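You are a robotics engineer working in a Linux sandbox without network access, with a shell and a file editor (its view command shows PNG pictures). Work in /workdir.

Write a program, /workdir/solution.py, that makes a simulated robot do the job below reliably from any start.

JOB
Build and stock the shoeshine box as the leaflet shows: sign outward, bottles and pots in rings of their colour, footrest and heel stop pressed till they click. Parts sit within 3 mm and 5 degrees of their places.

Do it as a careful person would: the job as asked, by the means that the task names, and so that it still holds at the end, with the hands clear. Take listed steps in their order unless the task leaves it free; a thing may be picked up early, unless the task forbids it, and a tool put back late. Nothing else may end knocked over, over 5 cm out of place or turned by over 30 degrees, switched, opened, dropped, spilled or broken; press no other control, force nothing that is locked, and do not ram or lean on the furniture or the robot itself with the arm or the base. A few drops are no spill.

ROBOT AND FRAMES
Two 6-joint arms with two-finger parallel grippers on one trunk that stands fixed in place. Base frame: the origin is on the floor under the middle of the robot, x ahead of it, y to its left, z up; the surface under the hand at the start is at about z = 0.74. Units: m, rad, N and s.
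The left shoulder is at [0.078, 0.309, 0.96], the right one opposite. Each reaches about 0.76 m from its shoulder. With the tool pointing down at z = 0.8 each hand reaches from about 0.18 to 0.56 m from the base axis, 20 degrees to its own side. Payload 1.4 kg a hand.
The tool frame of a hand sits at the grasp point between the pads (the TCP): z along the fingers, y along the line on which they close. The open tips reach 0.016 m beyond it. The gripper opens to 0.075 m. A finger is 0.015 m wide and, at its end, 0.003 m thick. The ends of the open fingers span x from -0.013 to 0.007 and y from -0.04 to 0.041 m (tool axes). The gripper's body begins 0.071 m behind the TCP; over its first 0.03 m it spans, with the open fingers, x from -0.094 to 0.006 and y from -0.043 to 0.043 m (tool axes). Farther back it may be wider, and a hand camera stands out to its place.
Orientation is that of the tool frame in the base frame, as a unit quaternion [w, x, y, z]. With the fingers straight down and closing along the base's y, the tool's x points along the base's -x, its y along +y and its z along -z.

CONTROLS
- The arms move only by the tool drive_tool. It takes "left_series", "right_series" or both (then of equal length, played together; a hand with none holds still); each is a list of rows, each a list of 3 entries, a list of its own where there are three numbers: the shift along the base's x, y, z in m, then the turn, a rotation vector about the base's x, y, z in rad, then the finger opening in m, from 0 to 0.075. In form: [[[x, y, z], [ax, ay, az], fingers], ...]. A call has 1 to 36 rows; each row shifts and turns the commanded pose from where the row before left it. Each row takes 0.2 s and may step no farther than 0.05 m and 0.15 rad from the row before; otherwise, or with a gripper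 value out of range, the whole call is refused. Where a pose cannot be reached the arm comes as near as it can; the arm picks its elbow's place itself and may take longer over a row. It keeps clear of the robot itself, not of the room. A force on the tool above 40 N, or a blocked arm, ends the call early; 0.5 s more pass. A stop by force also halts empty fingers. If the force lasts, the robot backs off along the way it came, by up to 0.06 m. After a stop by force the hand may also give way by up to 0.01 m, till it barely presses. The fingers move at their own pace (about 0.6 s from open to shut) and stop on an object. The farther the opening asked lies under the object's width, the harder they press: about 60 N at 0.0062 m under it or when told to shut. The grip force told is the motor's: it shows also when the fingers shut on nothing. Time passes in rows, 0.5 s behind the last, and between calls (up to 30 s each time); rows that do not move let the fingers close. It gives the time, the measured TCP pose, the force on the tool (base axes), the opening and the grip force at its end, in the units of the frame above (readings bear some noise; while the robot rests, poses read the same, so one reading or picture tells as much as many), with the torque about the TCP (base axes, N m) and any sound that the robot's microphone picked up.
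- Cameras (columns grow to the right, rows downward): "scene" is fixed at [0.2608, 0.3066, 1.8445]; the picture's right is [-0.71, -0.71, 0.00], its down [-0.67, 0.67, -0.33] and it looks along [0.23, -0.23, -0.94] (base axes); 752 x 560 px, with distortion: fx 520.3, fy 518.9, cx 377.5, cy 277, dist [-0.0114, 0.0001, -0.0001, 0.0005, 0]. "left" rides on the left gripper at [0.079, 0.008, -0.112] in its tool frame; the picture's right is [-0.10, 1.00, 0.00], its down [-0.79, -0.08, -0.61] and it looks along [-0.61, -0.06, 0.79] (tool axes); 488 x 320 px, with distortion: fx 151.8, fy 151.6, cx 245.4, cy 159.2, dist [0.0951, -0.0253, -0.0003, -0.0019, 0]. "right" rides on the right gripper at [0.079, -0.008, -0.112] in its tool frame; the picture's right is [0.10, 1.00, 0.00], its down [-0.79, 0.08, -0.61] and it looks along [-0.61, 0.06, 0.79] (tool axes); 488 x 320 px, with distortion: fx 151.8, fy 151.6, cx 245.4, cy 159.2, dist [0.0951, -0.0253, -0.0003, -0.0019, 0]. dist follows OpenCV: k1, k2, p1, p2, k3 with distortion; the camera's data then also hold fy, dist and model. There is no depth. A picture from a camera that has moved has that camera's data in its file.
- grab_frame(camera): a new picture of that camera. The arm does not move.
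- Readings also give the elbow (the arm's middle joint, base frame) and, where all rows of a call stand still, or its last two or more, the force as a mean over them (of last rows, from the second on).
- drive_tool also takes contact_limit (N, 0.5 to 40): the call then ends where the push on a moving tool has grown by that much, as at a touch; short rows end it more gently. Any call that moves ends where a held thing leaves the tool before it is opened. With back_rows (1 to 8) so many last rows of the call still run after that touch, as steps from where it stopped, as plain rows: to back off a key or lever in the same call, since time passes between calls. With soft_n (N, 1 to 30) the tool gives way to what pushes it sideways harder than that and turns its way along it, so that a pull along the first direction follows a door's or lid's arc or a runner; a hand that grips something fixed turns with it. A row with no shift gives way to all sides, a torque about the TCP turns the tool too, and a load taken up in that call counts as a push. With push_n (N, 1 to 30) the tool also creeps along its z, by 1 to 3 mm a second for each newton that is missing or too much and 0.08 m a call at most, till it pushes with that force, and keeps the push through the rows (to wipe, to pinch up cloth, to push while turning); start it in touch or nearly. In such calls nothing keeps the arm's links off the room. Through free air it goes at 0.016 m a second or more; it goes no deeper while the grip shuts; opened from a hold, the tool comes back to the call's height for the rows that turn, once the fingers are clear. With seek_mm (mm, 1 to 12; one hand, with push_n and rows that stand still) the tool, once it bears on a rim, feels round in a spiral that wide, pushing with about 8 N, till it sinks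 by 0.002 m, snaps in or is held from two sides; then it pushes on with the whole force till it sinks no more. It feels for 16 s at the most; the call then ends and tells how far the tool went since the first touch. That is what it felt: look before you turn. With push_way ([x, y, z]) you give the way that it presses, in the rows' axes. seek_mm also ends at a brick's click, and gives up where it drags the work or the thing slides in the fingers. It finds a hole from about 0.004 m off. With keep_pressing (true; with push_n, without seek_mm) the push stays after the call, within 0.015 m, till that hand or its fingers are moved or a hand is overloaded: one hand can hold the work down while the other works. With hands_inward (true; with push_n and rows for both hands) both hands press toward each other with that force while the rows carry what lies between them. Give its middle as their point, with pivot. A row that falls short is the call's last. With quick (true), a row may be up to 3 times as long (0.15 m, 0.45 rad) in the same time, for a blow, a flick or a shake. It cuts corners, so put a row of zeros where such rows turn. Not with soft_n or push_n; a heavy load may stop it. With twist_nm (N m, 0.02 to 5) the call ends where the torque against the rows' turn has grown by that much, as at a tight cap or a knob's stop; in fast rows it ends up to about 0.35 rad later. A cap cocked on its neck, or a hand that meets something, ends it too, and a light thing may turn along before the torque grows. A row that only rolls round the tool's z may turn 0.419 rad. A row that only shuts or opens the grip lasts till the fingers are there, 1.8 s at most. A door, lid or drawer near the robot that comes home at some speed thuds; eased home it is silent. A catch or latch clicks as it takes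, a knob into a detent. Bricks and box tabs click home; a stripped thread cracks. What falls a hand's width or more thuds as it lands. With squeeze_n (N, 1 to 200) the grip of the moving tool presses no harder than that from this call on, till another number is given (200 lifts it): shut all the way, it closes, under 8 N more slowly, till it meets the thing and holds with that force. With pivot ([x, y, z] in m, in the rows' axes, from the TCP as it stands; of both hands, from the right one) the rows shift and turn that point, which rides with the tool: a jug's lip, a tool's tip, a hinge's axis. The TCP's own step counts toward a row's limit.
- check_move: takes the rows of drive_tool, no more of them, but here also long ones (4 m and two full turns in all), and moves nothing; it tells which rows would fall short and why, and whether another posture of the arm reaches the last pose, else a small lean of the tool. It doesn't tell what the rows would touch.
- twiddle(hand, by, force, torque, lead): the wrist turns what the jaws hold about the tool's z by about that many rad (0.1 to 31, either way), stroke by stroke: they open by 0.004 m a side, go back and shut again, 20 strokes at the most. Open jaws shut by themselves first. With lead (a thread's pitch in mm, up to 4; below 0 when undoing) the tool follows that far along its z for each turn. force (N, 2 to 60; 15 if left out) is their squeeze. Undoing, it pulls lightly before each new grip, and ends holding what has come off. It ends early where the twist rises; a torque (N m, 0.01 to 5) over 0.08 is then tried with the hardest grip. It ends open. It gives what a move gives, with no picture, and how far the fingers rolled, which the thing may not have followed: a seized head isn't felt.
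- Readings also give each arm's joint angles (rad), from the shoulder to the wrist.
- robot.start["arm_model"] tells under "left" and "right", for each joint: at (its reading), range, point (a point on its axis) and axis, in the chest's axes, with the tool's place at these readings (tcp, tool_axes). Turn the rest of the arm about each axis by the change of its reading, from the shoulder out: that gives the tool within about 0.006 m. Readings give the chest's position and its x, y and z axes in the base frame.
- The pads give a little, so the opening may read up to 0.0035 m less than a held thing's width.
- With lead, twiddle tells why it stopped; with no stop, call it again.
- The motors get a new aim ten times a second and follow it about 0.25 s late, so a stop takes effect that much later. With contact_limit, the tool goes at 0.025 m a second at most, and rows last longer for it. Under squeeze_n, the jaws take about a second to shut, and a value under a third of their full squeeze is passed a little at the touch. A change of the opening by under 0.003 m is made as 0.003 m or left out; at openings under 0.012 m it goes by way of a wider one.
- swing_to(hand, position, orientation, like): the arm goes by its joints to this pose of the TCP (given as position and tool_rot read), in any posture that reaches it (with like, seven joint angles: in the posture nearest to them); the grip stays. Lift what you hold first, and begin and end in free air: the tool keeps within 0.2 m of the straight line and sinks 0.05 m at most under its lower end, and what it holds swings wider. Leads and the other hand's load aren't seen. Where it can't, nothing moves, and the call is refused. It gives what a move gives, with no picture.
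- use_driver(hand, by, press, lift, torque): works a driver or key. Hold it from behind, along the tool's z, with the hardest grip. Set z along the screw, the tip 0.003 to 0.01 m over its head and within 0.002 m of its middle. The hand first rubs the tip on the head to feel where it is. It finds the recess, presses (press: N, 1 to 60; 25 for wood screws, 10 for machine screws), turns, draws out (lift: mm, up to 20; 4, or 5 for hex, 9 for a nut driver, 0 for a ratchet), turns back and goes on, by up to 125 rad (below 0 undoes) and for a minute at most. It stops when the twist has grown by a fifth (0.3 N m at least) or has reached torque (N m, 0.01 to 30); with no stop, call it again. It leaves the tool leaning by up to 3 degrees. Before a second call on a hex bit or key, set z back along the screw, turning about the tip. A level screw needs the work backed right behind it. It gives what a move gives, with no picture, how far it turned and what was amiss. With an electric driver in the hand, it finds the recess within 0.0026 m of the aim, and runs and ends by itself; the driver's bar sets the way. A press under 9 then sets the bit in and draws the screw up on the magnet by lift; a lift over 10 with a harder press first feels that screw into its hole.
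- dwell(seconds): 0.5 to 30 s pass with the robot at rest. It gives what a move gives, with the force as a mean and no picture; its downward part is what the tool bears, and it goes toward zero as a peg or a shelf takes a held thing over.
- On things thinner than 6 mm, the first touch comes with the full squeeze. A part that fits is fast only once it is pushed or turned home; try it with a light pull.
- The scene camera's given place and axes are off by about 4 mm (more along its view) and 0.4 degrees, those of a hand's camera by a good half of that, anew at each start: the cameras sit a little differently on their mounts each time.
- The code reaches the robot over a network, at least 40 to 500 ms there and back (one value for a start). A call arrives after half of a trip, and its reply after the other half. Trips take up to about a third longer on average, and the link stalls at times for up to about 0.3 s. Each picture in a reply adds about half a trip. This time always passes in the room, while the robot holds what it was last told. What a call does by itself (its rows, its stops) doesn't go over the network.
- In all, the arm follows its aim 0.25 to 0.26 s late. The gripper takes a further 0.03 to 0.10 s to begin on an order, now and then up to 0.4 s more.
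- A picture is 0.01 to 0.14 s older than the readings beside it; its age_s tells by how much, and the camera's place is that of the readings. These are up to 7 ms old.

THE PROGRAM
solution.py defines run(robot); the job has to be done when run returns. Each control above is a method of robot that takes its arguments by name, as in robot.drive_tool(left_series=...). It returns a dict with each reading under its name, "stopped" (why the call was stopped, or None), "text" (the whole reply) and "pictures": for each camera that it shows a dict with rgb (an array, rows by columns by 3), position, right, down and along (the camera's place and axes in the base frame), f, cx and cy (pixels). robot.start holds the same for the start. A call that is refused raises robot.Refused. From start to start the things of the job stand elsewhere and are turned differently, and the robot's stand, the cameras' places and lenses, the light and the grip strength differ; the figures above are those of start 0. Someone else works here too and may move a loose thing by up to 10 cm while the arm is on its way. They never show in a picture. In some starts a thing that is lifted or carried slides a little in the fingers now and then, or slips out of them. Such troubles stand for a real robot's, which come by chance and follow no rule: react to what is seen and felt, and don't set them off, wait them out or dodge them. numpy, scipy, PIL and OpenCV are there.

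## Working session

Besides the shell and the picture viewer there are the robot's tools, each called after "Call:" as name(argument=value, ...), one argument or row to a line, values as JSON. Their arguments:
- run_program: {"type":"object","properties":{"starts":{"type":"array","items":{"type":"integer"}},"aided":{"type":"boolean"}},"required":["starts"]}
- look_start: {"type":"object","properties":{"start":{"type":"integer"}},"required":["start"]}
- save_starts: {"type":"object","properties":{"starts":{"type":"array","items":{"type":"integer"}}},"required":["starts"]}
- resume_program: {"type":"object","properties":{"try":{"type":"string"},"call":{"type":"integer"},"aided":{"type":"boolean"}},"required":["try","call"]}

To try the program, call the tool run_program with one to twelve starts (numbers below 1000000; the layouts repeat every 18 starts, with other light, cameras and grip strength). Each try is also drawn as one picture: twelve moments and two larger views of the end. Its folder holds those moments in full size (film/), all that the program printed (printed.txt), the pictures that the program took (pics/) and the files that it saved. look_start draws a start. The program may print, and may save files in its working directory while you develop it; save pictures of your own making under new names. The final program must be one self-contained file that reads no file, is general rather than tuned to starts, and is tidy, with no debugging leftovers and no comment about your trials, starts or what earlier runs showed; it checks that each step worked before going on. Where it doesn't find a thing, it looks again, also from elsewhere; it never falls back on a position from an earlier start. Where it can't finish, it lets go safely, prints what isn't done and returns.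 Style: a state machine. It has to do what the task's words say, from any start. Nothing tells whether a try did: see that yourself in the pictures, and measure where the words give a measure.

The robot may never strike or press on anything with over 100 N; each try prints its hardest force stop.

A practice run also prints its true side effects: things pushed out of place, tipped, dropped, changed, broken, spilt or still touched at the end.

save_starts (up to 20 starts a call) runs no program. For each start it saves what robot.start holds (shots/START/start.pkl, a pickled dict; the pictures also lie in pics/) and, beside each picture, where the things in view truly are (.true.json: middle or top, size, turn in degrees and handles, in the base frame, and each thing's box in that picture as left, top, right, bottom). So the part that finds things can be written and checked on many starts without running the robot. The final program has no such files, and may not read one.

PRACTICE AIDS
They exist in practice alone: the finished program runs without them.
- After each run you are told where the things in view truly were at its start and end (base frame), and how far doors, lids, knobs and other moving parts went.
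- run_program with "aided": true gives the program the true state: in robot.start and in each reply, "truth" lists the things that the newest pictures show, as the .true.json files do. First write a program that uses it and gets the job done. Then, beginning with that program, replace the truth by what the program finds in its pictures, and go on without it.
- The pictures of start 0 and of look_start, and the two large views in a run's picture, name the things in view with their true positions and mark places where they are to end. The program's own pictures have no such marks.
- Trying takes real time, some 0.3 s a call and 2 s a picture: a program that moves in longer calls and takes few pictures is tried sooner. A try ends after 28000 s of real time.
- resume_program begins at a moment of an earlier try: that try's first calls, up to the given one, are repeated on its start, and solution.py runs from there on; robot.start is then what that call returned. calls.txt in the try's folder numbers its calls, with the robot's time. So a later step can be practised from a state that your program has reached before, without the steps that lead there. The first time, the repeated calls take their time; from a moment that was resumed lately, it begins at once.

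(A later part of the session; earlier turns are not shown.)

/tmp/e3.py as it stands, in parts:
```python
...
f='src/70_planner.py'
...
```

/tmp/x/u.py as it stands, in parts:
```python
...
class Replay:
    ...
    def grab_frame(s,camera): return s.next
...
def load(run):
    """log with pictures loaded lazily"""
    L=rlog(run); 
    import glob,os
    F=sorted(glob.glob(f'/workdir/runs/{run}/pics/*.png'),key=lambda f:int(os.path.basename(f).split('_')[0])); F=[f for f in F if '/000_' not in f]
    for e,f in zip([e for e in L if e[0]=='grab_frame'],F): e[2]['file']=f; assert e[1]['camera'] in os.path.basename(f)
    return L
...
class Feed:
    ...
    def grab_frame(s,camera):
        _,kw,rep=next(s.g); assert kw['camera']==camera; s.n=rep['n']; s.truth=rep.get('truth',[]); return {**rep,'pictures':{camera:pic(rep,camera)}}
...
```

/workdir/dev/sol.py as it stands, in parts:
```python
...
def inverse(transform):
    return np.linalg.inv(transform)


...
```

```bash
cd /workdir/dev; cat > bq2.py <<'E'
# brush pictures through the last steps
from u import *; import sol as S
run=sys.argv[1]; L=load(run); state=''; ims=[]
ns=[int(a) for a in sys.argv[2:]]
for n,kw,e in L:
    if n=='trace': state=' '.join(map(str,e['a'][1:]))
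    if n=='belief' and e['n']>=575:
        T=e['things']; f=e['fits'].get('brush')
        if f and f[3]>.3:
            d=(S.inverse(T['deck'])@T['brush'])[:3,3]*1e3
            fd=e['fits'].get('deck')
            d2=(S.inverse(fd[0] if fd else T['deck'])@f[0])[:3,3]*1e3
            print(e['n'],e['side'],state,d,d2,'%.2f %.2f'%(f[1],f[3]))
E
python bq2.py 045_start137 | cut -c1-130; python br.py brush 03 04 2>&1 | tail -45
```

```text
575 left ALIGN brush [-0.96  1.15 13.73] [-1.22  1.34 13.  ] 0.84 0.80
576 right ALIGN brush [-0.75  1.26 13.27] [-0.52  1.3  12.85] 0.63 0.46
578 left ENTER brush [ 1.23 -1.18  2.64] [ 0.82 -1.16  3.09] 0.86 0.70
579 right ENTER brush [ 0.87 -0.98  3.28] [ 0.37 -0.52  4.25] 0.77 0.41
581 left LOWER brush [ 0.58 -1.29  3.43] [ 0.51 -1.3   3.65] 0.86 0.70
582 right LOWER brush [ 0.67 -0.84  3.3 ] [ 0.74 -0.44  3.4 ] 0.79 0.40
584 left CENTRE brush [ 0.47 -0.16  3.72] [ 0.43 -0.39  3.69] 0.85 0.71
585 right CENTRE brush [ 0.5  -0.22  3.67] [ 0.46 -0.15  3.76] 0.75 0.43
588 left RELEASE brush [ 0.42 -0.59  3.73] [ 0.46 -0.59  3.68] 0.84 0.82
589 right RELEASE brush [ 0.6  -0.03  2.67] [0.95 0.55 2.49] 0.84 0.56
601 left CARRY pillar 1 [ 0.45 -0.19  3.22] [-1.12 -0.09  2.94] 0.90 0.94
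603 left ALIGN pillar 1 [ 0.37 -0.16  3.16] [ 1.26 -0.7   3.12] 0.87 0.94
605 left ALIGN pillar 1 [ 0.35 -0.15  3.14] [ 0.23 -0.54  2.82] 0.92 0.94
607 left ALIGN pillar 1 [ 0.3  -0.12  3.1 ] [-0.5  -0.02  3.  ] 0.89 0.94
609 left ENTER pillar 1 [ 0.27 -0.13  3.09] [ 0.31 -0.26  3.03] 0.89 0.93
611 left LOWER pillar 1 [ 0.26 -0.13  3.08] [ 0.24 -0.28  2.74] 0.90 0.91
613 left LOWER pillar 1 [ 0.25 -0.13  3.04] [ 0.38 -0.1   2.43] 0.87 0.75
615 left LOWER pillar 1 [ 0.26 -0.13  3.02] [0.45 0.19 2.9 ] 0.82 0.66
617 left LOWER pillar 1 [ 0.26 -0.11  2.98] [0.39 0.18 2.87] 0.82 0.62
620 left RELEASE pillar 1 [ 0.26 -0.11  2.97] [ 0.3  -0.43  2.73] 0.87 0.88
634 right CARRY pillar 2 [ 0.41 -0.05  2.87] [1.06 0.34 2.89] 0.83 0.95
636 right ALIGN pillar 2 [ 0.48 -0.02  2.83] [0.89 0.02 2.38] 0.84 0.94
638 right ENTER pillar 2 [0.53 0.01 2.8 ] [0.65 0.38 3.19] 0.83 0.94
640 right LOWER pillar 2 [0.57 0.03 2.77] [1.29 0.48 2.3 ] 0.89 0.94
642 right LOWER pillar 2 [0.58 0.05 2.76] [ 0.58 -0.08  2.74] 0.90 0.92
644 right LOWER pillar 2 [0.59 0.07 2.75] [0.61 0.23 2.74] 0.87 0.89
646 right LOWER pillar 2 [0.61 0.1  2.73] [0.75 0.34 2.67] 0.93 0.86
648 right LOWER pillar 2 [0.64 0.12 2.71] [0.7  0.4  2.92] 0.92 0.85
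651 right RELEASE pillar 2 [0.63 0.13 2.71] [ 0.4  -0.57  2.27] 0.89 0.90
720 left ALIGN heel stop [0.62 0.12 2.69] [0.59 0.08 2.53] 0.73 0.32
722 left ALIGN heel stop [0.6  0.12 2.68] [0.46 0.03 2.45] 0.58 0.32
725 left ENTER heel stop [0.59 0.12 2.66] [0.49 0.04 2.45] 0.61 0.32
728 left LOWER heel stop [0.59 0.13 2.66] [ 0.51 -0.13  2.53] 0.58 0.32
031_start16 aim ( 0.3 -0.5) ( 0.0 -0.0) held (-0.6  1.3) (-0.8  1.1) rel (-0.4  1.3) (-0.8  1.1) end (-0.7  1.2) vs deck (-0.6  0.6) true (-0.8  1.1)
031_start17 aim ( 0.6  0.9) (-0.0  0.0) held ( 2.9 -0.5) ( 1.1 -0.9) rel ( 2.7 -0.8) ( 1.1 -0.9) end ( 2.7 -1.0) vs deck ( 0.8 -0.6) true ( 1.7 -0.9)
032_start36 aim ( 0.1  0.3) ( 0.0  0.0) held ( 1.7 -1.0) ( 1.1 -0.9) rel ( 1.7 -0.7) ( 1.1 -0.9) end ( 1.6 -0.8) vs deck ( 1.2 -0.1) true ( 1.1 -0.9)
032_start37 aim (-0.8  0.2) (-1.0  0.0) held ( 1.0 -1.2) ( 1.0 -1.0) rel ( 0.9 -1.2) ( 1.0 -1.0) end ( 1.2 -0.9) vs deck ( 0.3 -0.2) true ( 1.0 -1.0)
032_start39 aim (-2.2  1.4) (-1.9  1.2) held (-0.3 -1.9) (-0.2 -2.0) rel (-0.3 -2.0) (-0.2 -2.0) end ( 0.2 -1.9) vs deck ( 0.6 -1.5) true ( 0.3 -2.0)
032_start40 aim (-1.1  1.3) (-1.1  0.9) held ( 0.4 -0.6) ( 1.1 -0.9) rel ( 0.4 -0.5) ( 0.1 -1.0) end ( 0.4 -0.4) vs deck (-0.1  0.4) true ( 0.1 -1.0)
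032_start41 aim (-0.5  1.9) ( 0.1  1.0) held (-0.2 -0.6) (-0.1 -1.0) rel (-0.2 -1.0) (-0.1 -1.0) end (-0.4 -0.5) vs deck ( 0.3 -0.0) true (-0.1 -1.0)
032_start49 aim ( 0.7 -0.2) ( 1.0  0.0) held ( 0.6 -0.5) ( 1.0 -1.0) rel ( 0.6 -0.9) ( 1.0 -1.0) end ( 0.5 -0.8) vs deck ( 0.1 -1.4) true ( 1.0 -1.0)
032_start51 aim ( 0.7 -1.2) ( 1.0 -0.1) held ( 0.1  0.5) ( 0.1  1.0) rel ( 0.3 -0.2) ( 0.1  1.0) end ( 0.2 -0.6) vs deck (-0.5 -0.6) true (-0.2  1.0)
032_start52 aim ( 0.1 -0.9) ( 0.0  0.0) held (-1.7  0.5) (-1.8  1.3) rel (-1.6  0.2) (-1.8  1.3) end (-1.5  0.2) vs deck (-0.9 -0.1) true (-1.8  1.2)
032_start53 aim (-0.3 -0.4) (-1.0 -0.1) held ( 1.9 -1.0) ( 1.1 -0.9) rel ( 1.7 -1.3) ( 1.1 -0.9) end ( 1.7 -0.8) vs deck ( 1.3 -0.3) true ( 1.1 -0.9)
033_start37 aim (-1.0  1.0) (-0.0  0.0) held ( 1.3 -1.2) ( 2.0 -1.0) rel ( 1.4 -1.2) ( 2.0 -2.0) end (-0.1 -1.2) vs deck ( 0.1 -0.9) true ( 1.0 -1.1)
033_start38 aim ( 1.7 -1.5) ( 1.1 -2.0) held (-0.3  0.2) (-0.0  0.0) rel (-0.2 -0.4) (-0.0  0.0) end ( 1.0 -1.6) vs deck ( 0.9 -1.6) true ( 1.1 -1.9)
033_start39 aim ( 0.2  1.3) ( 0.0  1.0) held (-0.5  0.9) (-0.0 -0.0) rel (-0.4  1.0) (-0.0 -0.0) end (-0.4  0.7) vs deck (-1.1  0.8) true ( 0.0  0.5)
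033_start42 aim (-0.8  1.7) (-1.0  1.0) held (-0.1  1.0) (-0.0  0.0) rel ( 1.0  1.4) ( 1.0  1.0) end ( 0.9  1.3) vs deck ( 0.6  1.5) true ( 1.0  1.0)
033_start5  aim ( 0.5  1.9) ( 0.1  1.0) held (-0.2 -1.0) (-0.1 -1.0) rel ( 0.2 -1.0) (-0.1 -1.0) end (-0.3 -0.6) vs deck (-0.3 -0.3) true (-0.1 -1.0)
033_start61 aim ( 0.5  3.1) ( 1.1  2.0) held ( 0.0 -1.3) ( 1.0 -1.0) rel (-0.0 -1.5) ( 0.9 -2.0) end ( 0.8 -0.8) vs deck ( 0.7 -0.5) true ( 1.8 -1.9)
033_start62 aim (-1.1  0.3) (-1.0  0.2) held ( 0.7  1.8) ( 1.1  0.9) rel ( 0.9  1.9) ( 1.3  1.8) end ( 1.2  1.6) vs deck ( 1.3  1.1) true ( 1.2  1.1)
033_start63 aim ( 1.4 -0.8) ( 1.0  0.1) held (-0.5  1.1) (-1.3  1.8) rel (-0.5  0.9) (-1.3  1.8) end (-1.1  0.7) vs deck (-1.1  0.2) true (-1.2  1.4)
033_start64 aim (-1.6  1.6) (-0.8  2.1) held ( 0.5 -0.6) ( 1.0 -0.1) rel ( 0.5 -0.9) ( 2.0 -0.2) end ( 0.7 -0.9) vs deck ( 1.7 -0.5) true ( 2.0 -0.2)
033_start65 aim (-1.1  1.2) (-0.2  1.0) held (-1.2  0.8) (-0.2  1.0) rel (-1.8  0.8) (-0.2  1.0) end (-0.7  1.1) vs deck (-0.1  1.1) true ( 0.6  0.9)
033_start68 aim (-1.2  0.2) (-1.2  0.8) held ( 0.8 -1.0) ( 1.2 -0.8) rel ( 1.1 -1.6) ( 1.2 -0.8) end ( 1.0 -0.9) vs deck ( 1.1 -0.5) true ( 1.2 -0.8)
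034_start67 aim ( 1.5 -1.2) (-0.0 -0.0) held (-1.5 -0.0) (-3.0  1.0) rel (-1.3 -0.3) (-3.0  1.0) end (-1.6 -0.3) vs deck (-1.7 -0.5) true (-3.0  0.6)
034_start69 aim ( 0.6 -1.0) ( 0.0  0.0) held ( 0.5  0.7) (-0.9  1.1) rel ( 0.5  0.5) (-0.9  1.1) end (-0.2  0.5) vs deck (-0.6  0.3) true (-0.9  1.2)
034_start70 aim ( 1.8 -1.0) ( 1.8 -1.3) held (-0.3  2.0) (-0.7  2.1) rel (-0.2  1.8) (-0.7  2.1) end (-0.3  1.5) vs deck (-0.4  0.7) true (-0.7  2.1)
034_start71 aim (-1.4  0.6) (-0.9 -1.1) held ( 0.9 -1.2) ( 1.2 -1.9) rel ( 0.9 -1.1) ( 1.2 -2.9) end ( 1.2 -1.0) vs deck ( 1.3 -1.2) true ( 2.1 -2.4)
034_start72 aim (-1.1  1.6) (-0.0  1.0) held ( 1.2 -1.3) ( 2.0 -0.9) rel ( 1.3 -1.2) ( 2.0 -0.9) end ( 1.5 -1.1) vs deck ( 1.2 -1.0) true ( 2.0 -1.0)
034_start73 aim (-2.2  2.0) (-1.0  1.0) held (-0.2 -0.6) ( 2.0 -2.0) rel (-0.2 -0.5) ( 2.0 -2.0) end ( 0.1 -0.6) vs deck ( 0.6 -0.4) true ( 2.0 -1.8)
034_start74 aim (-0.3  1.6) (-1.0 -0.1) held ( 1.6 -0.3) ( 1.0 -1.0) rel ( 1.9 -0.3) ( 1.0 -1.0) end ( 1.6 -0.5) vs deck ( 0.8 -0.9) true ( 1.0 -1.0)
034_start75 aim (-1.1  1.8) (-1.0  1.0) held ( 1.0 -0.8) ( 1.0 -1.0) rel ( 1.1 -0.7) ( 2.0 -1.1) end ( 1.1 -0.6) vs deck ( 1.1 -0.2) true ( 1.7 -1.7)
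034_start76 aim (-2.0  1.2) (-1.1  0.9) held (-0.7  0.2) (-0.0  0.0) rel (-0.7  0.7) (-0.1  1.0) end (-0.1  0.3) vs deck ( 0.3  0.8) true (-0.1  0.7)
034_start77 aim ( 0.7  2.2) ( 0.1  1.0) held ( 0.2 -1.0) (-1.2 -1.9) rel ( 0.2 -0.7) (-1.2 -1.9) end (-0.0 -0.6) vs deck (-0.6 -0.3) true (-1.2 -1.5)
034_start78 aim ( 0.4 -0.3) (-0.0  0.0) held ( 1.4 -1.0) ( 1.0 -1.0) rel ( 1.5 -0.7) ( 1.0 -1.0) end ( 1.6 -0.8) vs deck ( 0.7 -0.3) true ( 1.0 -1.0)
034_start84 aim (-1.9  0.7) ( 0.0 -0.0) held (-0.8 -0.6) ( 1.0 -1.0) rel (-0.5 -1.0) ( 1.0 -1.0) end (-0.4 -0.9) vs deck ( 0.0 -0.5) true ( 1.0 -1.0)
Traceback (most recent call last):
  File "/workdir/dev/br.py", line 5, in <module>
    L=rlog(run); B=[]; tr=None; state=''
  File "/workdir/dev/u.py", line 5, in rlog
    with open(f'/workdir/runs/{r}/log.pkl','rb') as f:
         ~~~~^^^^^^^^^^^^^^^^^^^^^^^^^^^^^^^^^^^
FileNotFoundError: [Errno 2] No such file or directory: '/workdir/runs/035_start100/log.pkl'
```

```bash
cd /workdir; cat > /tmp/rv3.py <<'E'
import cv2,numpy as np,glob,sys
r=f'/workdir/runs/{sys.argv[1]}'; a,b,n=map(int,sys.argv[2:5])
grabs=[int(l.split()[0]) for l in open(r+'/calls.txt') if 'grab_frame' in l]
fs=sorted(glob.glob(r+'/pics/*.png'),key=lambda f:int(f.split('/')[-1].split('_')[0]))[3:]
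p=[(g,f) for g,f in zip(grabs,fs) if a<=g<=b]
p=[p[i] for i in np.unique(np.linspace(0,len(p)-1,n).astype(int))]
ims=[]
for g,f in p:
    im=cv2.resize(cv2.imread(f)[::-1,::-1],(340,223)); cv2.putText(im,f'{g} '+f.split('_')[-1][:-4],(3,14),0,0.5,(0,255,255),1); ims.append(im)
ims+=[ims[0]*0]*(-len(ims)%5)
cv2.imwrite('/workdir/v/b.png',np.vstack([np.hstack(ims[i:i+5]) for i in range(0,len(ims),5)]))
E
python /tmp/rv3.py 047_start155 560 786 25
```

```text
(no output)
```

View /workdir/v/b.png

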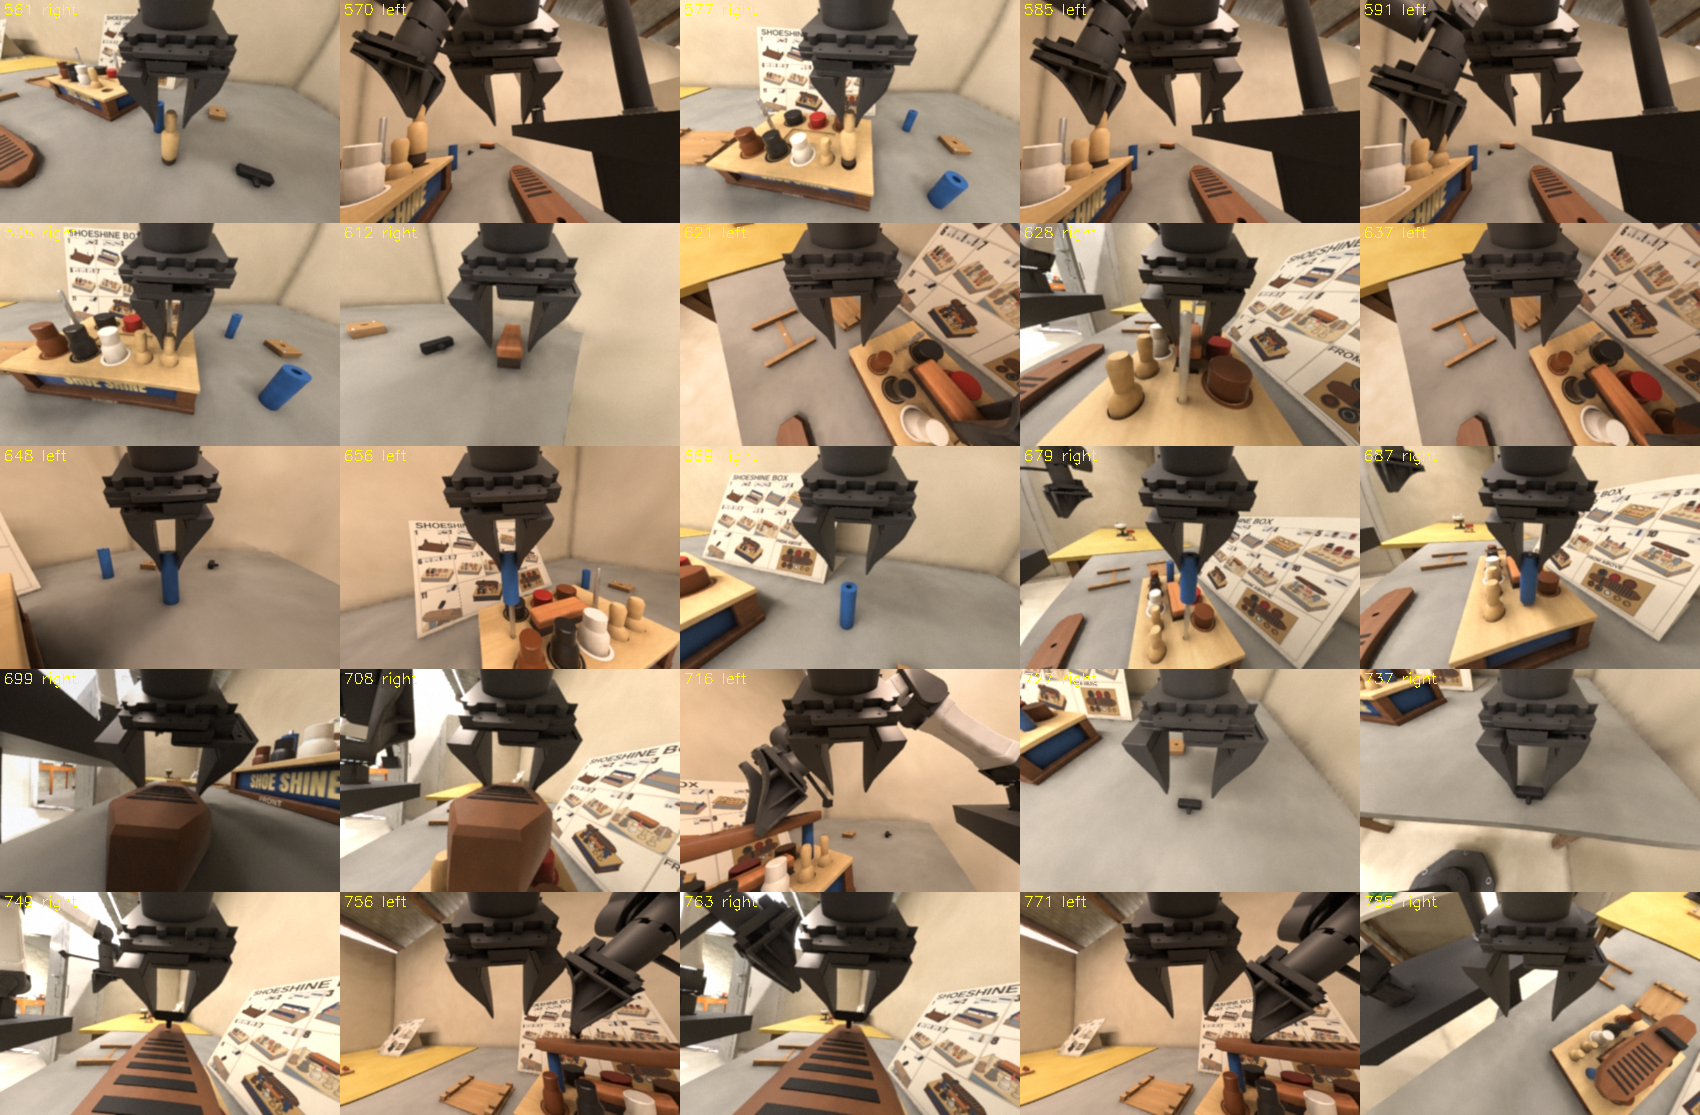

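```bash
cd /workdir; cmp solution.py /tmp/final_045.py && cp solution.py dev/final_045.py; cat > dev/probe.py <<'E'
def run(robot):
    seen = {}
    for camera in ("scene", "left", "right"):
        for t in robot.grab_frame(camera=camera).get("truth", []):
            seen[t["name"], tuple(t["centre"])] = t
    for (name, centre), t in seen.items():
        if name in ("box frame", "well deck", "buffing brush", "footrest", "heel stop"):
            print({k: v for k, v in t.items() if k != "box"})
E
cp dev/probe.py solution.py; sed -n '634,646p;690,696p;718,727p' runs/047_start155/calls.txt | tr '\n' ';'
```

```text
634 1176.6 s grab_frame;635 1178.6 s drive_tool;636 1180.8 s drive_tool;637 1180.9 s grab_frame;638 1181.4 s grab_frame;639 1188.3 s drive_tool;640 1195.2 s drive_tool;641 1196.0 s drive_tool;642 1196.1 s grab_frame;643 1199.2 s drive_tool;644 1199.3 s grab_frame;645 1201.5 s drive_tool;646 1201.6 s grab_frame;690 1276.5 s drive_tool;691 1278.9 s drive_tool;692 1279.1 s grab_frame;693 1284.9 s drive_tool;694 1286.3 s drive_tool;695 1286.4 s grab_frame;696 1289.8 s drive_tool;718 1329.3 s drive_tool;719 1331.8 s drive_tool;720 1335.0 s drive_tool;721 1336.4 s drive_tool;722 1338.8 s drive_tool;723 1338.9 s grab_frame;724 1339.5 s grab_frame;725 1346.5 s drive_tool;726 1347.3 s drive_tool;727 1347.4 s grab_frame;
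```

Call:
resume_program(
  try="047_start155",
  call=644,
  aided=true,
)

```text
start 155: the program ran to its end; ended at 1200 s after 3 calls; force stops 0; side effects: none; picture: runs/048_start155/film.png
truly, at the start (base frame, m): box frame middle [0.521, 0.035, 0.811], turned -99.0 degrees; sign panel middle [0.505, 0.335, 0.765], turned -90.0 degrees; long panel middle [0.585, 0.335, 0.765], turned -90.0 degrees; end panel middle [0.545, 0.41, 0.765], turned -90.0 degrees; end panel middle [0.545, 0.26, 0.765], turned -90.0 degrees; brown dye bottle middle [0.28, -0.183, 0.787], turned -94.0 degrees; black dye bottle middle [0.291, -0.266, 0.787], turned 93.0 degrees; white dye bottle middle [0.627, -0.28, 0.787], turned 169.0 degrees; round dauber middle [0.362, 0.056, 0.788], turned 115.0 degrees; round dauber middle [0.376, -0.246, 0.788], turned -154.0 degrees; black cream pot middle [0.609, -0.157, 0.777], turned -124.0 degrees; red cream pot middle [0.737, -0.292, 0.777], turned 98.0 degrees; brown cream pot middle [0.35, -0.128, 0.777], turned 17.0 degrees; well deck middle [0.355, 0.335, 0.76], turned -90.0 degrees; buffing brush middle [0.312, -0.436, 0.755], turned -59.0 degrees; pillar middle [0.436, -0.198, 0.775], turned 60.0 degrees
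truly, at the end (base frame, m): box frame middle [0.52, 0.036, 0.811], turned -99.0 degrees; sign panel middle [0.451, 0.047, 0.773], turned -99.0 degrees; end panel middle [0.502, -0.081, 0.773], turned 171.0 degrees; brown dye bottle middle [0.487, 0.124, 0.799], turned -47.0 degrees; black dye bottle middle [0.48, 0.079, 0.799], turned 117.0 degrees; white dye bottle middle [0.472, 0.033, 0.799], turned -106.0 degrees; round dauber middle [0.465, -0.009, 0.8], turned 122.0 degrees; round dauber middle [0.459, -0.046, 0.8], turned -177.0 degrees; black cream pot middle [0.573, 0.091, 0.789], turned -54.0 degrees; red cream pot middle [0.564, 0.029, 0.789], turned 61.0 degrees; brown cream pot middle [0.554, -0.032, 0.789], turned 15.0 degrees; well deck middle [0.519, 0.036, 0.798], turned -99.0 degrees; buffing brush middle [0.519, 0.036, 0.812], turned 81.0 degrees; pillar middle [0.436, -0.198, 0.775], turned 60.0 degrees; pillar middle [0.616, -0.231, 0.775], turned -8.0 degrees; footrest middle [0.29, 0.034, 0.749], turned -96.0 degrees
{'name': 'box frame', 'centre': [0.52, 0.036, 0.811], 'size': [0.264, 0.168, 0.142], 'yaw': -99.0, 'tilt': 0, 'foot_top_z': [0.74, 0.882]}
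{'name': 'well deck', 'centre': [0.519, 0.036, 0.798], 'size': [0.264, 0.168, 0.008], 'yaw': -99.0, 'tilt': 0, 'foot_top_z': [0.794, 0.802]}
{'name': 'buffing brush', 'centre': [0.519, 0.036, 0.812], 'size': [0.1, 0.031, 0.03], 'yaw': 81.0, 'tilt': 0, 'foot_top_z': [0.797, 0.827]}
{'name': 'footrest', 'centre': [0.29, 0.034, 0.749], 'size': [0.233, 0.056, 0.018], 'yaw': -96.0, 'tilt': 0, 'foot_top_z': [0.74, 0.758]}
```

Call:
resume_program(
  try="047_start155",
  call=717,
  aided=true,
)

```text
start 155: the program ran to its end; ended at 1324 s after 3 calls; force stops 0; side effects: sb footrest is still touched; picture: runs/049_start155/film.png
truly, at the start (base frame, m): box frame middle [0.521, 0.035, 0.811], turned -99.0 degrees; sign panel middle [0.505, 0.335, 0.765], turned -90.0 degrees; long panel middle [0.585, 0.335, 0.765], turned -90.0 degrees; end panel middle [0.545, 0.41, 0.765], turned -90.0 degrees; end panel middle [0.545, 0.26, 0.765], turned -90.0 degrees; brown dye bottle middle [0.28, -0.183, 0.787], turned -94.0 degrees; black dye bottle middle [0.291, -0.266, 0.787], turned 93.0 degrees; white dye bottle middle [0.627, -0.28, 0.787], turned 169.0 degrees; round dauber middle [0.362, 0.056, 0.788], turned 115.0 degrees; round dauber middle [0.376, -0.246, 0.788], turned -154.0 degrees; black cream pot middle [0.609, -0.157, 0.777], turned -124.0 degrees; red cream pot middle [0.737, -0.292, 0.777], turned 98.0 degrees; brown cream pot middle [0.35, -0.128, 0.777], turned 17.0 degrees; well deck middle [0.355, 0.335, 0.76], turned -90.0 degrees; buffing brush middle [0.312, -0.436, 0.755], turned -59.0 degrees; pillar middle [0.436, -0.198, 0.775], turned 60.0 degrees
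truly, at the end (base frame, m): box frame middle [0.52, 0.036, 0.811], turned -99.0 degrees; sign panel middle [0.451, 0.047, 0.773], turned -99.0 degrees; brown dye bottle middle [0.487, 0.124, 0.799], turned -47.0 degrees; black dye bottle middle [0.48, 0.079, 0.799], turned 117.0 degrees; white dye bottle middle [0.472, 0.033, 0.799], turned -106.0 degrees; round dauber middle [0.465, -0.009, 0.8], turned 122.0 degrees; round dauber middle [0.459, -0.046, 0.8], turned -177.0 degrees; black cream pot middle [0.573, 0.091, 0.789], turned -54.0 degrees; red cream pot middle [0.564, 0.029, 0.789], turned 61.0 degrees; brown cream pot middle [0.554, -0.032, 0.789], turned 15.0 degrees; well deck middle [0.519, 0.036, 0.798], turned -99.0 degrees; buffing brush middle [0.519, 0.036, 0.812], turned 81.0 degrees; pillar middle [0.533, 0.12, 0.837], turned 88.0 degrees; pillar middle [0.506, -0.048, 0.837], turned 36.0 degrees; footrest middle [0.52, 0.035, 0.884], turned -99.0 degrees; heel stop middle [0.392, -0.367, 0.748], turned 179.0 degrees
{'name': 'box frame', 'centre': [0.52, 0.036, 0.811], 'size': [0.264, 0.168, 0.142], 'yaw': -99.0, 'tilt': 0, 'foot_top_z': [0.74, 0.882]}
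{'name': 'well deck', 'centre': [0.519, 0.036, 0.798], 'size': [0.264, 0.168, 0.008], 'yaw': -99.0, 'tilt': 0, 'foot_top_z': [0.794, 0.802]}
{'name': 'buffing brush', 'centre': [0.519, 0.036, 0.812], 'size': [0.1, 0.031, 0.03], 'yaw': 81.0, 'tilt': 0, 'foot_top_z': [0.797, 0.827]}
{'name': 'footrest', 'centre': [0.52, 0.035, 0.884], 'size': [0.233, 0.056, 0.018], 'yaw': -99.0, 'tilt': 1, 'foot_top_z': [0.874, 0.894]}
{'name': 'heel stop', 'centre': [0.392, -0.367, 0.748], 'size': [0.016, 0.04, 0.024], 'yaw': 179.0, 'tilt': 90, 'foot_top_z': [0.74, 0.756]}
```

Call:
resume_program(
  try="047_start155",
  call=724,
  aided=true,
)

```text
start 155: the program ran to its end; ended at 1340 s after 3 calls; force stops 0; side effects: none; picture: runs/050_start155/film.png
truly, at the start (base frame, m): box frame middle [0.521, 0.035, 0.811], turned -99.0 degrees; sign panel middle [0.505, 0.335, 0.765], turned -90.0 degrees; long panel middle [0.585, 0.335, 0.765], turned -90.0 degrees; end panel middle [0.545, 0.41, 0.765], turned -90.0 degrees; end panel middle [0.545, 0.26, 0.765], turned -90.0 degrees; brown dye bottle middle [0.28, -0.183, 0.787], turned -94.0 degrees; black dye bottle middle [0.291, -0.266, 0.787], turned 93.0 degrees; white dye bottle middle [0.627, -0.28, 0.787], turned 169.0 degrees; round dauber middle [0.362, 0.056, 0.788], turned 115.0 degrees; round dauber middle [0.376, -0.246, 0.788], turned -154.0 degrees; black cream pot middle [0.609, -0.157, 0.777], turned -124.0 degrees; red cream pot middle [0.737, -0.292, 0.777], turned 98.0 degrees; brown cream pot middle [0.35, -0.128, 0.777], turned 17.0 degrees; well deck middle [0.355, 0.335, 0.76], turned -90.0 degrees; buffing brush middle [0.312, -0.436, 0.755], turned -59.0 degrees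; pillar middle [0.436, -0.198, 0.775], turned 60.0 degrees
truly, at the end (base frame, m): box frame middle [0.52, 0.036, 0.811], turned -99.0 degrees; sign panel middle [0.451, 0.047, 0.773], turned -99.0 degrees; end panel middle [0.538, 0.152, 0.773], turned -9.0 degrees; brown dye bottle middle [0.487, 0.124, 0.799], turned -47.0 degrees; black dye bottle middle [0.48, 0.079, 0.799], turned 117.0 degrees; white dye bottle middle [0.472, 0.033, 0.799], turned -106.0 degrees; round dauber middle [0.465, -0.009, 0.8], turned 122.0 degrees; round dauber middle [0.459, -0.046, 0.8], turned -177.0 degrees; black cream pot middle [0.573, 0.091, 0.789], turned -54.0 degrees; red cream pot middle [0.564, 0.029, 0.789], turned 61.0 degrees; brown cream pot middle [0.554, -0.032, 0.789], turned 15.0 degrees; well deck middle [0.519, 0.036, 0.798], turned -99.0 degrees; buffing brush middle [0.519, 0.036, 0.812], turned 81.0 degrees; pillar middle [0.533, 0.12, 0.837], turned 88.0 degrees; footrest middle [0.52, 0.034, 0.881], turned -99.0 degrees; leaflet middle [0.782, 0.063, 0.873], turned -90.0 degrees
{'name': 'box frame', 'centre': [0.52, 0.036, 0.811], 'size': [0.264, 0.168, 0.142], 'yaw': -99.0, 'tilt': 0, 'foot_top_z': [0.74, 0.882]}
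{'name': 'well deck', 'centre': [0.519, 0.036, 0.798], 'size': [0.264, 0.168, 0.008], 'yaw': -99.0, 'tilt': 0, 'foot_top_z': [0.794, 0.802]}
{'name': 'buffing brush', 'centre': [0.519, 0.036, 0.812], 'size': [0.1, 0.031, 0.03], 'yaw': 81.0, 'tilt': 0, 'foot_top_z': [0.797, 0.827]}
{'name': 'footrest', 'centre': [0.52, 0.034, 0.881], 'size': [0.233, 0.056, 0.018], 'yaw': -99.0, 'tilt': 0, 'foot_top_z': [0.872, 0.89]}
{'name': 'heel stop', 'centre': [0.392, -0.367, 0.748], 'size': [0.016, 0.04, 0.024], 'yaw': 179.0, 'tilt': 90, 'foot_top_z': [0.74, 0.756]}
```

```bash
cd /workdir; sed -n '700,724p' runs/047_start155/calls.txt | tr '\n' ';'; grep -n "def press" -A32 src/50_arm.py
```

```text
700 1294.6 s drive_tool;701 1294.8 s grab_frame;702 1302.0 s drive_tool;703 1302.1 s grab_frame;704 1309.4 s drive_tool;705 1309.5 s grab_frame;706 1312.5 s drive_tool;707 1312.6 s grab_frame;708 1313.4 s grab_frame;709 1315.9 s drive_tool;710 1316.0 s grab_frame;711 1316.7 s grab_frame;712 1319.2 s drive_tool;713 1319.3 s grab_frame;714 1320.0 s grab_frame;715 1322.3 s drive_tool;716 1322.4 s grab_frame;717 1323.1 s grab_frame;718 1329.3 s drive_tool;719 1331.8 s drive_tool;720 1335.0 s drive_tool;721 1336.4 s drive_tool;722 1338.8 s drive_tool;723 1338.9 s grab_frame;724 1339.5 s grab_frame;388:    def press(self, force, point):
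389-        """Presses down through a point for a moment, and eases off without ever pulling."""
390-        forces = np.r_[np.arange(4, force, 4), [force] * 3, np.arange(force, 3, -6), 3]
391-        self._send(self._neutral(self.angles)
392-                   + np.outer(-forces, self._lead(self.posture, 1.0, point)))
393-
394-    def line(self, goal, speed):
395-        """The postures along a straight way to a true tool pose, one for each row."""
396-        twist = twist_between(self.pose, goal)
397-        count = int(max(norm(twist[:3]), 0.15 * norm(twist[3:])) / (0.2 * speed)) + 1
398-        return self.solve(np.array([nudged(self.pose, twist * (i + 1) / count)
399-                                    for i in range(count)]))
400-
401-    def set_fingers(self, opening, rows=1):
402-        openings = np.linspace(self.gap, opening, rows + 1)[1:]
403-        self._send([self._neutral(self.angles)] * rows, openings)
404-
405-    def holds(self, width):
406-        return 0.75 * width - 2.5 * MM < self.gap < width + 5 * MM
```

```bash
cd /workdir; sed -n '725,790p' runs/047_start155/calls.txt | sed 's/ s drive_tool/ D/; s/ s grab_frame/ g/' | tr '\n' ';'
```

```text
725 1346.5 D;726 1347.3 D;727 1347.4 g;728 1350.8 D;729 1350.9 g;730 1352.6 D;731 1352.7 g;732 1356.5 D;733 1356.6 g;734 1359.1 D;735 1359.2 g;736 1361.7 D;737 1361.8 g;738 1364.2 D;739 1366.4 D;740 1366.6 g;741 1370.9 D;742 1371.7 D;743 1371.8 g;744 1374.8 D;745 1374.9 g;746 1376.3 D;747 1376.5 g;748 1383.9 D;749 1384.0 g;750 1389.7 D;751 1389.8 g;752 1392.8 D;753 1392.9 g;754 1393.7 g;755 1396.2 D;756 1396.3 g;757 1397.1 g;758 1399.4 D;759 1399.5 g;760 1400.3 g;761 1402.4 D;762 1402.6 g;763 1403.3 g;764 1405.8 D;765 1405.9 g;766 1406.7 g;767 1409.9 D;768 1410.0 g;769 1410.7 g;770 1413.0 D;771 1413.2 g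;772 1413.8 g;773 1419.0 D;774 1421.7 D;775 1425.5 D;776 1427.1 D;777 1429.3 D;778 1429.4 g;779 1430.1 g;780 1435.0 D;781 1440.9 D;782 1441.0 g;783 1446.6 D;784 1454.9 D;785 1455.1 g;786 1463.2 D;
```

Call:
resume_program(
  try="047_start155",
  call=756,
  aided=true,
)

```text
start 155: the program ran to its end; ended at 1397 s after 3 calls; force stops 0; side effects: sb stop is still touched; picture: runs/051_start155/film.png
truly, at the start (base frame, m): box frame middle [0.521, 0.035, 0.811], turned -99.0 degrees; sign panel middle [0.505, 0.335, 0.765], turned -90.0 degrees; long panel middle [0.585, 0.335, 0.765], turned -90.0 degrees; end panel middle [0.545, 0.41, 0.765], turned -90.0 degrees; end panel middle [0.545, 0.26, 0.765], turned -90.0 degrees; brown dye bottle middle [0.28, -0.183, 0.787], turned -94.0 degrees; black dye bottle middle [0.291, -0.266, 0.787], turned 93.0 degrees; white dye bottle middle [0.627, -0.28, 0.787], turned 169.0 degrees; round dauber middle [0.362, 0.056, 0.788], turned 115.0 degrees; round dauber middle [0.376, -0.246, 0.788], turned -154.0 degrees; black cream pot middle [0.609, -0.157, 0.777], turned -124.0 degrees; red cream pot middle [0.737, -0.292, 0.777], turned 98.0 degrees; brown cream pot middle [0.35, -0.128, 0.777], turned 17.0 degrees; well deck middle [0.355, 0.335, 0.76], turned -90.0 degrees; buffing brush middle [0.312, -0.436, 0.755], turned -59.0 degrees; pillar middle [0.436, -0.198, 0.775], turned 60.0 degrees
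truly, at the end (base frame, m): box frame middle [0.52, 0.036, 0.811], turned -99.0 degrees; sign panel middle [0.451, 0.047, 0.773], turned -99.0 degrees; brown dye bottle middle [0.487, 0.124, 0.799], turned -47.0 degrees; black dye bottle middle [0.48, 0.079, 0.799], turned 117.0 degrees; white dye bottle middle [0.472, 0.033, 0.799], turned -106.0 degrees; round dauber middle [0.465, -0.009, 0.8], turned 122.0 degrees; round dauber middle [0.459, -0.046, 0.8], turned -177.0 degrees; black cream pot middle [0.573, 0.091, 0.789], turned -54.0 degrees; red cream pot middle [0.564, 0.029, 0.789], turned 61.0 degrees; brown cream pot middle [0.554, -0.032, 0.789], turned 15.0 degrees; well deck middle [0.519, 0.036, 0.798], turned -99.0 degrees; buffing brush middle [0.519, 0.036, 0.812], turned 81.0 degrees; pillar middle [0.533, 0.12, 0.837], turned 88.0 degrees; pillar middle [0.506, -0.048, 0.837], turned 36.0 degrees; footrest middle [0.52, 0.034, 0.881], turned -99.0 degrees; heel stop middle [0.525, 0.074, 0.907], turned -99.0 degrees
{'name': 'box frame', 'centre': [0.52, 0.036, 0.811], 'size': [0.264, 0.168, 0.142], 'yaw': -99.0, 'tilt': 0, 'foot_top_z': [0.74, 0.882]}
{'name': 'well deck', 'centre': [0.519, 0.036, 0.798], 'size': [0.264, 0.168, 0.008], 'yaw': -99.0, 'tilt': 0, 'foot_top_z': [0.794, 0.802]}
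{'name': 'buffing brush', 'centre': [0.519, 0.036, 0.812], 'size': [0.1, 0.031, 0.03], 'yaw': 81.0, 'tilt': 0, 'foot_top_z': [0.797, 0.827]}
{'name': 'footrest', 'centre': [0.52, 0.034, 0.881], 'size': [0.233, 0.056, 0.018], 'yaw': -99.0, 'tilt': 0, 'foot_top_z': [0.872, 0.89]}
{'name': 'heel stop', 'centre': [0.525, 0.074, 0.907], 'size': [0.016, 0.04, 0.024], 'yaw': -99.0, 'tilt': 1, 'foot_top_z': [0.895, 0.92]}
```

Call:
resume_program(
  try="047_start155",
  call=775,
  aided=true,
)

```text
start 155: the program ran to its end; ended at 1426 s after 3 calls; force stops 0; side effects: sb stop is still touched; picture: runs/052_start155/film.png
truly, at the start (base frame, m): box frame middle [0.521, 0.035, 0.811], turned -99.0 degrees; sign panel middle [0.505, 0.335, 0.765], turned -90.0 degrees; long panel middle [0.585, 0.335, 0.765], turned -90.0 degrees; end panel middle [0.545, 0.41, 0.765], turned -90.0 degrees; end panel middle [0.545, 0.26, 0.765], turned -90.0 degrees; brown dye bottle middle [0.28, -0.183, 0.787], turned -94.0 degrees; black dye bottle middle [0.291, -0.266, 0.787], turned 93.0 degrees; white dye bottle middle [0.627, -0.28, 0.787], turned 169.0 degrees; round dauber middle [0.362, 0.056, 0.788], turned 115.0 degrees; round dauber middle [0.376, -0.246, 0.788], turned -154.0 degrees; black cream pot middle [0.609, -0.157, 0.777], turned -124.0 degrees; red cream pot middle [0.737, -0.292, 0.777], turned 98.0 degrees; brown cream pot middle [0.35, -0.128, 0.777], turned 17.0 degrees; well deck middle [0.355, 0.335, 0.76], turned -90.0 degrees; buffing brush middle [0.312, -0.436, 0.755], turned -59.0 degrees; pillar middle [0.436, -0.198, 0.775], turned 60.0 degrees
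truly, at the end (base frame, m): box frame middle [0.52, 0.036, 0.811], turned -99.0 degrees; sign panel middle [0.451, 0.047, 0.773], turned -99.0 degrees; end panel middle [0.538, 0.152, 0.773], turned -9.0 degrees; brown dye bottle middle [0.487, 0.124, 0.799], turned -47.0 degrees; black dye bottle middle [0.48, 0.079, 0.799], turned 117.0 degrees; white dye bottle middle [0.472, 0.033, 0.799], turned -106.0 degrees; round dauber middle [0.465, -0.009, 0.8], turned 122.0 degrees; round dauber middle [0.459, -0.046, 0.8], turned -177.0 degrees; black cream pot middle [0.573, 0.091, 0.789], turned -54.0 degrees; red cream pot middle [0.564, 0.029, 0.789], turned 61.0 degrees; well deck middle [0.519, 0.036, 0.798], turned -99.0 degrees; buffing brush middle [0.521, 0.039, 0.812], turned 81.0 degrees; pillar middle [0.533, 0.12, 0.837], turned 88.0 degrees; pillar middle [0.506, -0.048, 0.837], turned 36.0 degrees; footrest middle [0.52, 0.034, 0.881], turned -99.0 degrees; heel stop middle [0.526, 0.075, 0.892], turned -101.0 degrees
{'name': 'box frame', 'centre': [0.52, 0.036, 0.811], 'size': [0.264, 0.168, 0.142], 'yaw': -99.0, 'tilt': 0, 'foot_top_z': [0.74, 0.882]}
{'name': 'well deck', 'centre': [0.519, 0.036, 0.798], 'size': [0.264, 0.168, 0.008], 'yaw': -99.0, 'tilt': 0, 'foot_top_z': [0.794, 0.802]}
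{'name': 'buffing brush', 'centre': [0.521, 0.039, 0.812], 'size': [0.1, 0.031, 0.03], 'yaw': 81.0, 'tilt': 0, 'foot_top_z': [0.797, 0.827]}
{'name': 'footrest', 'centre': [0.52, 0.034, 0.881], 'size': [0.233, 0.056, 0.018], 'yaw': -99.0, 'tilt': 0, 'foot_top_z': [0.872, 0.89]}
{'name': 'heel stop', 'centre': [0.526, 0.075, 0.892], 'size': [0.016, 0.04, 0.024], 'yaw': -101.0, 'tilt': 0, 'foot_top_z': [0.88, 0.905]}
```

Call:
resume_program(
  try="047_start155",
  call=772,
  aided=true,
)

```text
start 155: the program ran to its end; ended at 1414 s after 3 calls; force stops 0; side effects: sb stop is still touched; picture: runs/053_start155/film.png
truly, at the start (base frame, m): box frame middle [0.521, 0.035, 0.811], turned -99.0 degrees; sign panel middle [0.505, 0.335, 0.765], turned -90.0 degrees; long panel middle [0.585, 0.335, 0.765], turned -90.0 degrees; end panel middle [0.545, 0.41, 0.765], turned -90.0 degrees; end panel middle [0.545, 0.26, 0.765], turned -90.0 degrees; brown dye bottle middle [0.28, -0.183, 0.787], turned -94.0 degrees; black dye bottle middle [0.291, -0.266, 0.787], turned 93.0 degrees; white dye bottle middle [0.627, -0.28, 0.787], turned 169.0 degrees; round dauber middle [0.362, 0.056, 0.788], turned 115.0 degrees; round dauber middle [0.376, -0.246, 0.788], turned -154.0 degrees; black cream pot middle [0.609, -0.157, 0.777], turned -124.0 degrees; red cream pot middle [0.737, -0.292, 0.777], turned 98.0 degrees; brown cream pot middle [0.35, -0.128, 0.777], turned 17.0 degrees; well deck middle [0.355, 0.335, 0.76], turned -90.0 degrees; buffing brush middle [0.312, -0.436, 0.755], turned -59.0 degrees; pillar middle [0.436, -0.198, 0.775], turned 60.0 degrees
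truly, at the end (base frame, m): box frame middle [0.52, 0.036, 0.811], turned -99.0 degrees; sign panel middle [0.451, 0.047, 0.773], turned -99.0 degrees; brown dye bottle middle [0.487, 0.124, 0.799], turned -47.0 degrees; black dye bottle middle [0.48, 0.079, 0.799], turned 117.0 degrees; white dye bottle middle [0.472, 0.033, 0.799], turned -106.0 degrees; round dauber middle [0.465, -0.009, 0.8], turned 122.0 degrees; round dauber middle [0.459, -0.046, 0.8], turned -177.0 degrees; black cream pot middle [0.573, 0.091, 0.789], turned -54.0 degrees; red cream pot middle [0.564, 0.029, 0.789], turned 61.0 degrees; brown cream pot middle [0.554, -0.032, 0.789], turned 15.0 degrees; well deck middle [0.52, 0.036, 0.798], turned -99.0 degrees; buffing brush middle [0.521, 0.039, 0.812], turned 81.0 degrees; pillar middle [0.533, 0.12, 0.837], turned 88.0 degrees; pillar middle [0.506, -0.048, 0.837], turned 36.0 degrees; footrest middle [0.52, 0.034, 0.881], turned -99.0 degrees; heel stop middle [0.526, 0.075, 0.894], turned -101.0 degrees
{'name': 'box frame', 'centre': [0.52, 0.036, 0.811], 'size': [0.264, 0.168, 0.142], 'yaw': -99.0, 'tilt': 0, 'foot_top_z': [0.74, 0.882]}
{'name': 'well deck', 'centre': [0.519, 0.036, 0.798], 'size': [0.264, 0.168, 0.008], 'yaw': -99.0, 'tilt': 0, 'foot_top_z': [0.794, 0.802]}
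{'name': 'buffing brush', 'centre': [0.519, 0.036, 0.812], 'size': [0.1, 0.031, 0.03], 'yaw': 81.0, 'tilt': 0, 'foot_top_z': [0.797, 0.827]}
{'name': 'footrest', 'centre': [0.52, 0.034, 0.881], 'size': [0.233, 0.056, 0.018], 'yaw': -99.0, 'tilt': 0, 'foot_top_z': [0.872, 0.89]}
{'name': 'heel stop', 'centre': [0.526, 0.075, 0.894], 'size': [0.016, 0.04, 0.024], 'yaw': -101.0, 'tilt': 1, 'foot_top_z': [0.882, 0.906]}
{'name': 'well deck', 'centre': [0.52, 0.036, 0.798], 'size': [0.264, 0.168, 0.008], 'yaw': -99.0, 'tilt': 0, 'foot_top_z': [0.794, 0.802]}
{'name': 'buffing brush', 'centre': [0.521, 0.039, 0.812], 'size': [0.1, 0.031, 0.03], 'yaw': 81.0, 'tilt': 0, 'foot_top_z': [0.797, 0.827]}
```

```bash
cd /workdir; python /tmp/rv3.py 047_start155 751 779 20
```

```text
(no output)
```

View /workdir/v/b.png

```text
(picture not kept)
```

```bash
cd /workdir; cat > dev/probe2.py <<'E'
def show(r, tag):
    T = {t["name"]: t for t in r.get("truth", [])}
    print(tag, r.get("time_s"), r.get("heard"), *[(k[-5:], T[k]["centre"], T[k]["yaw"], T[k]["tilt"], T[k]["foot_top_z"]) for k in ("well deck", "buffing brush", "heel stop") if k in T])
def run(robot):
    show(robot.start, "start")
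    for camera in ("scene", "scene", "scene", "scene", "left", "scene", "right", "scene"):
        show(robot.grab_frame(camera=camera), camera)
    for _ in range(3):
        r = robot.dwell(seconds=3); print(r["time_s"], r["right_wrist_force"], r.get("heard"))
        show(robot.grab_frame(camera="scene"), "scene")
E
cp dev/probe2.py solution.py
```

```text
(no output)
```

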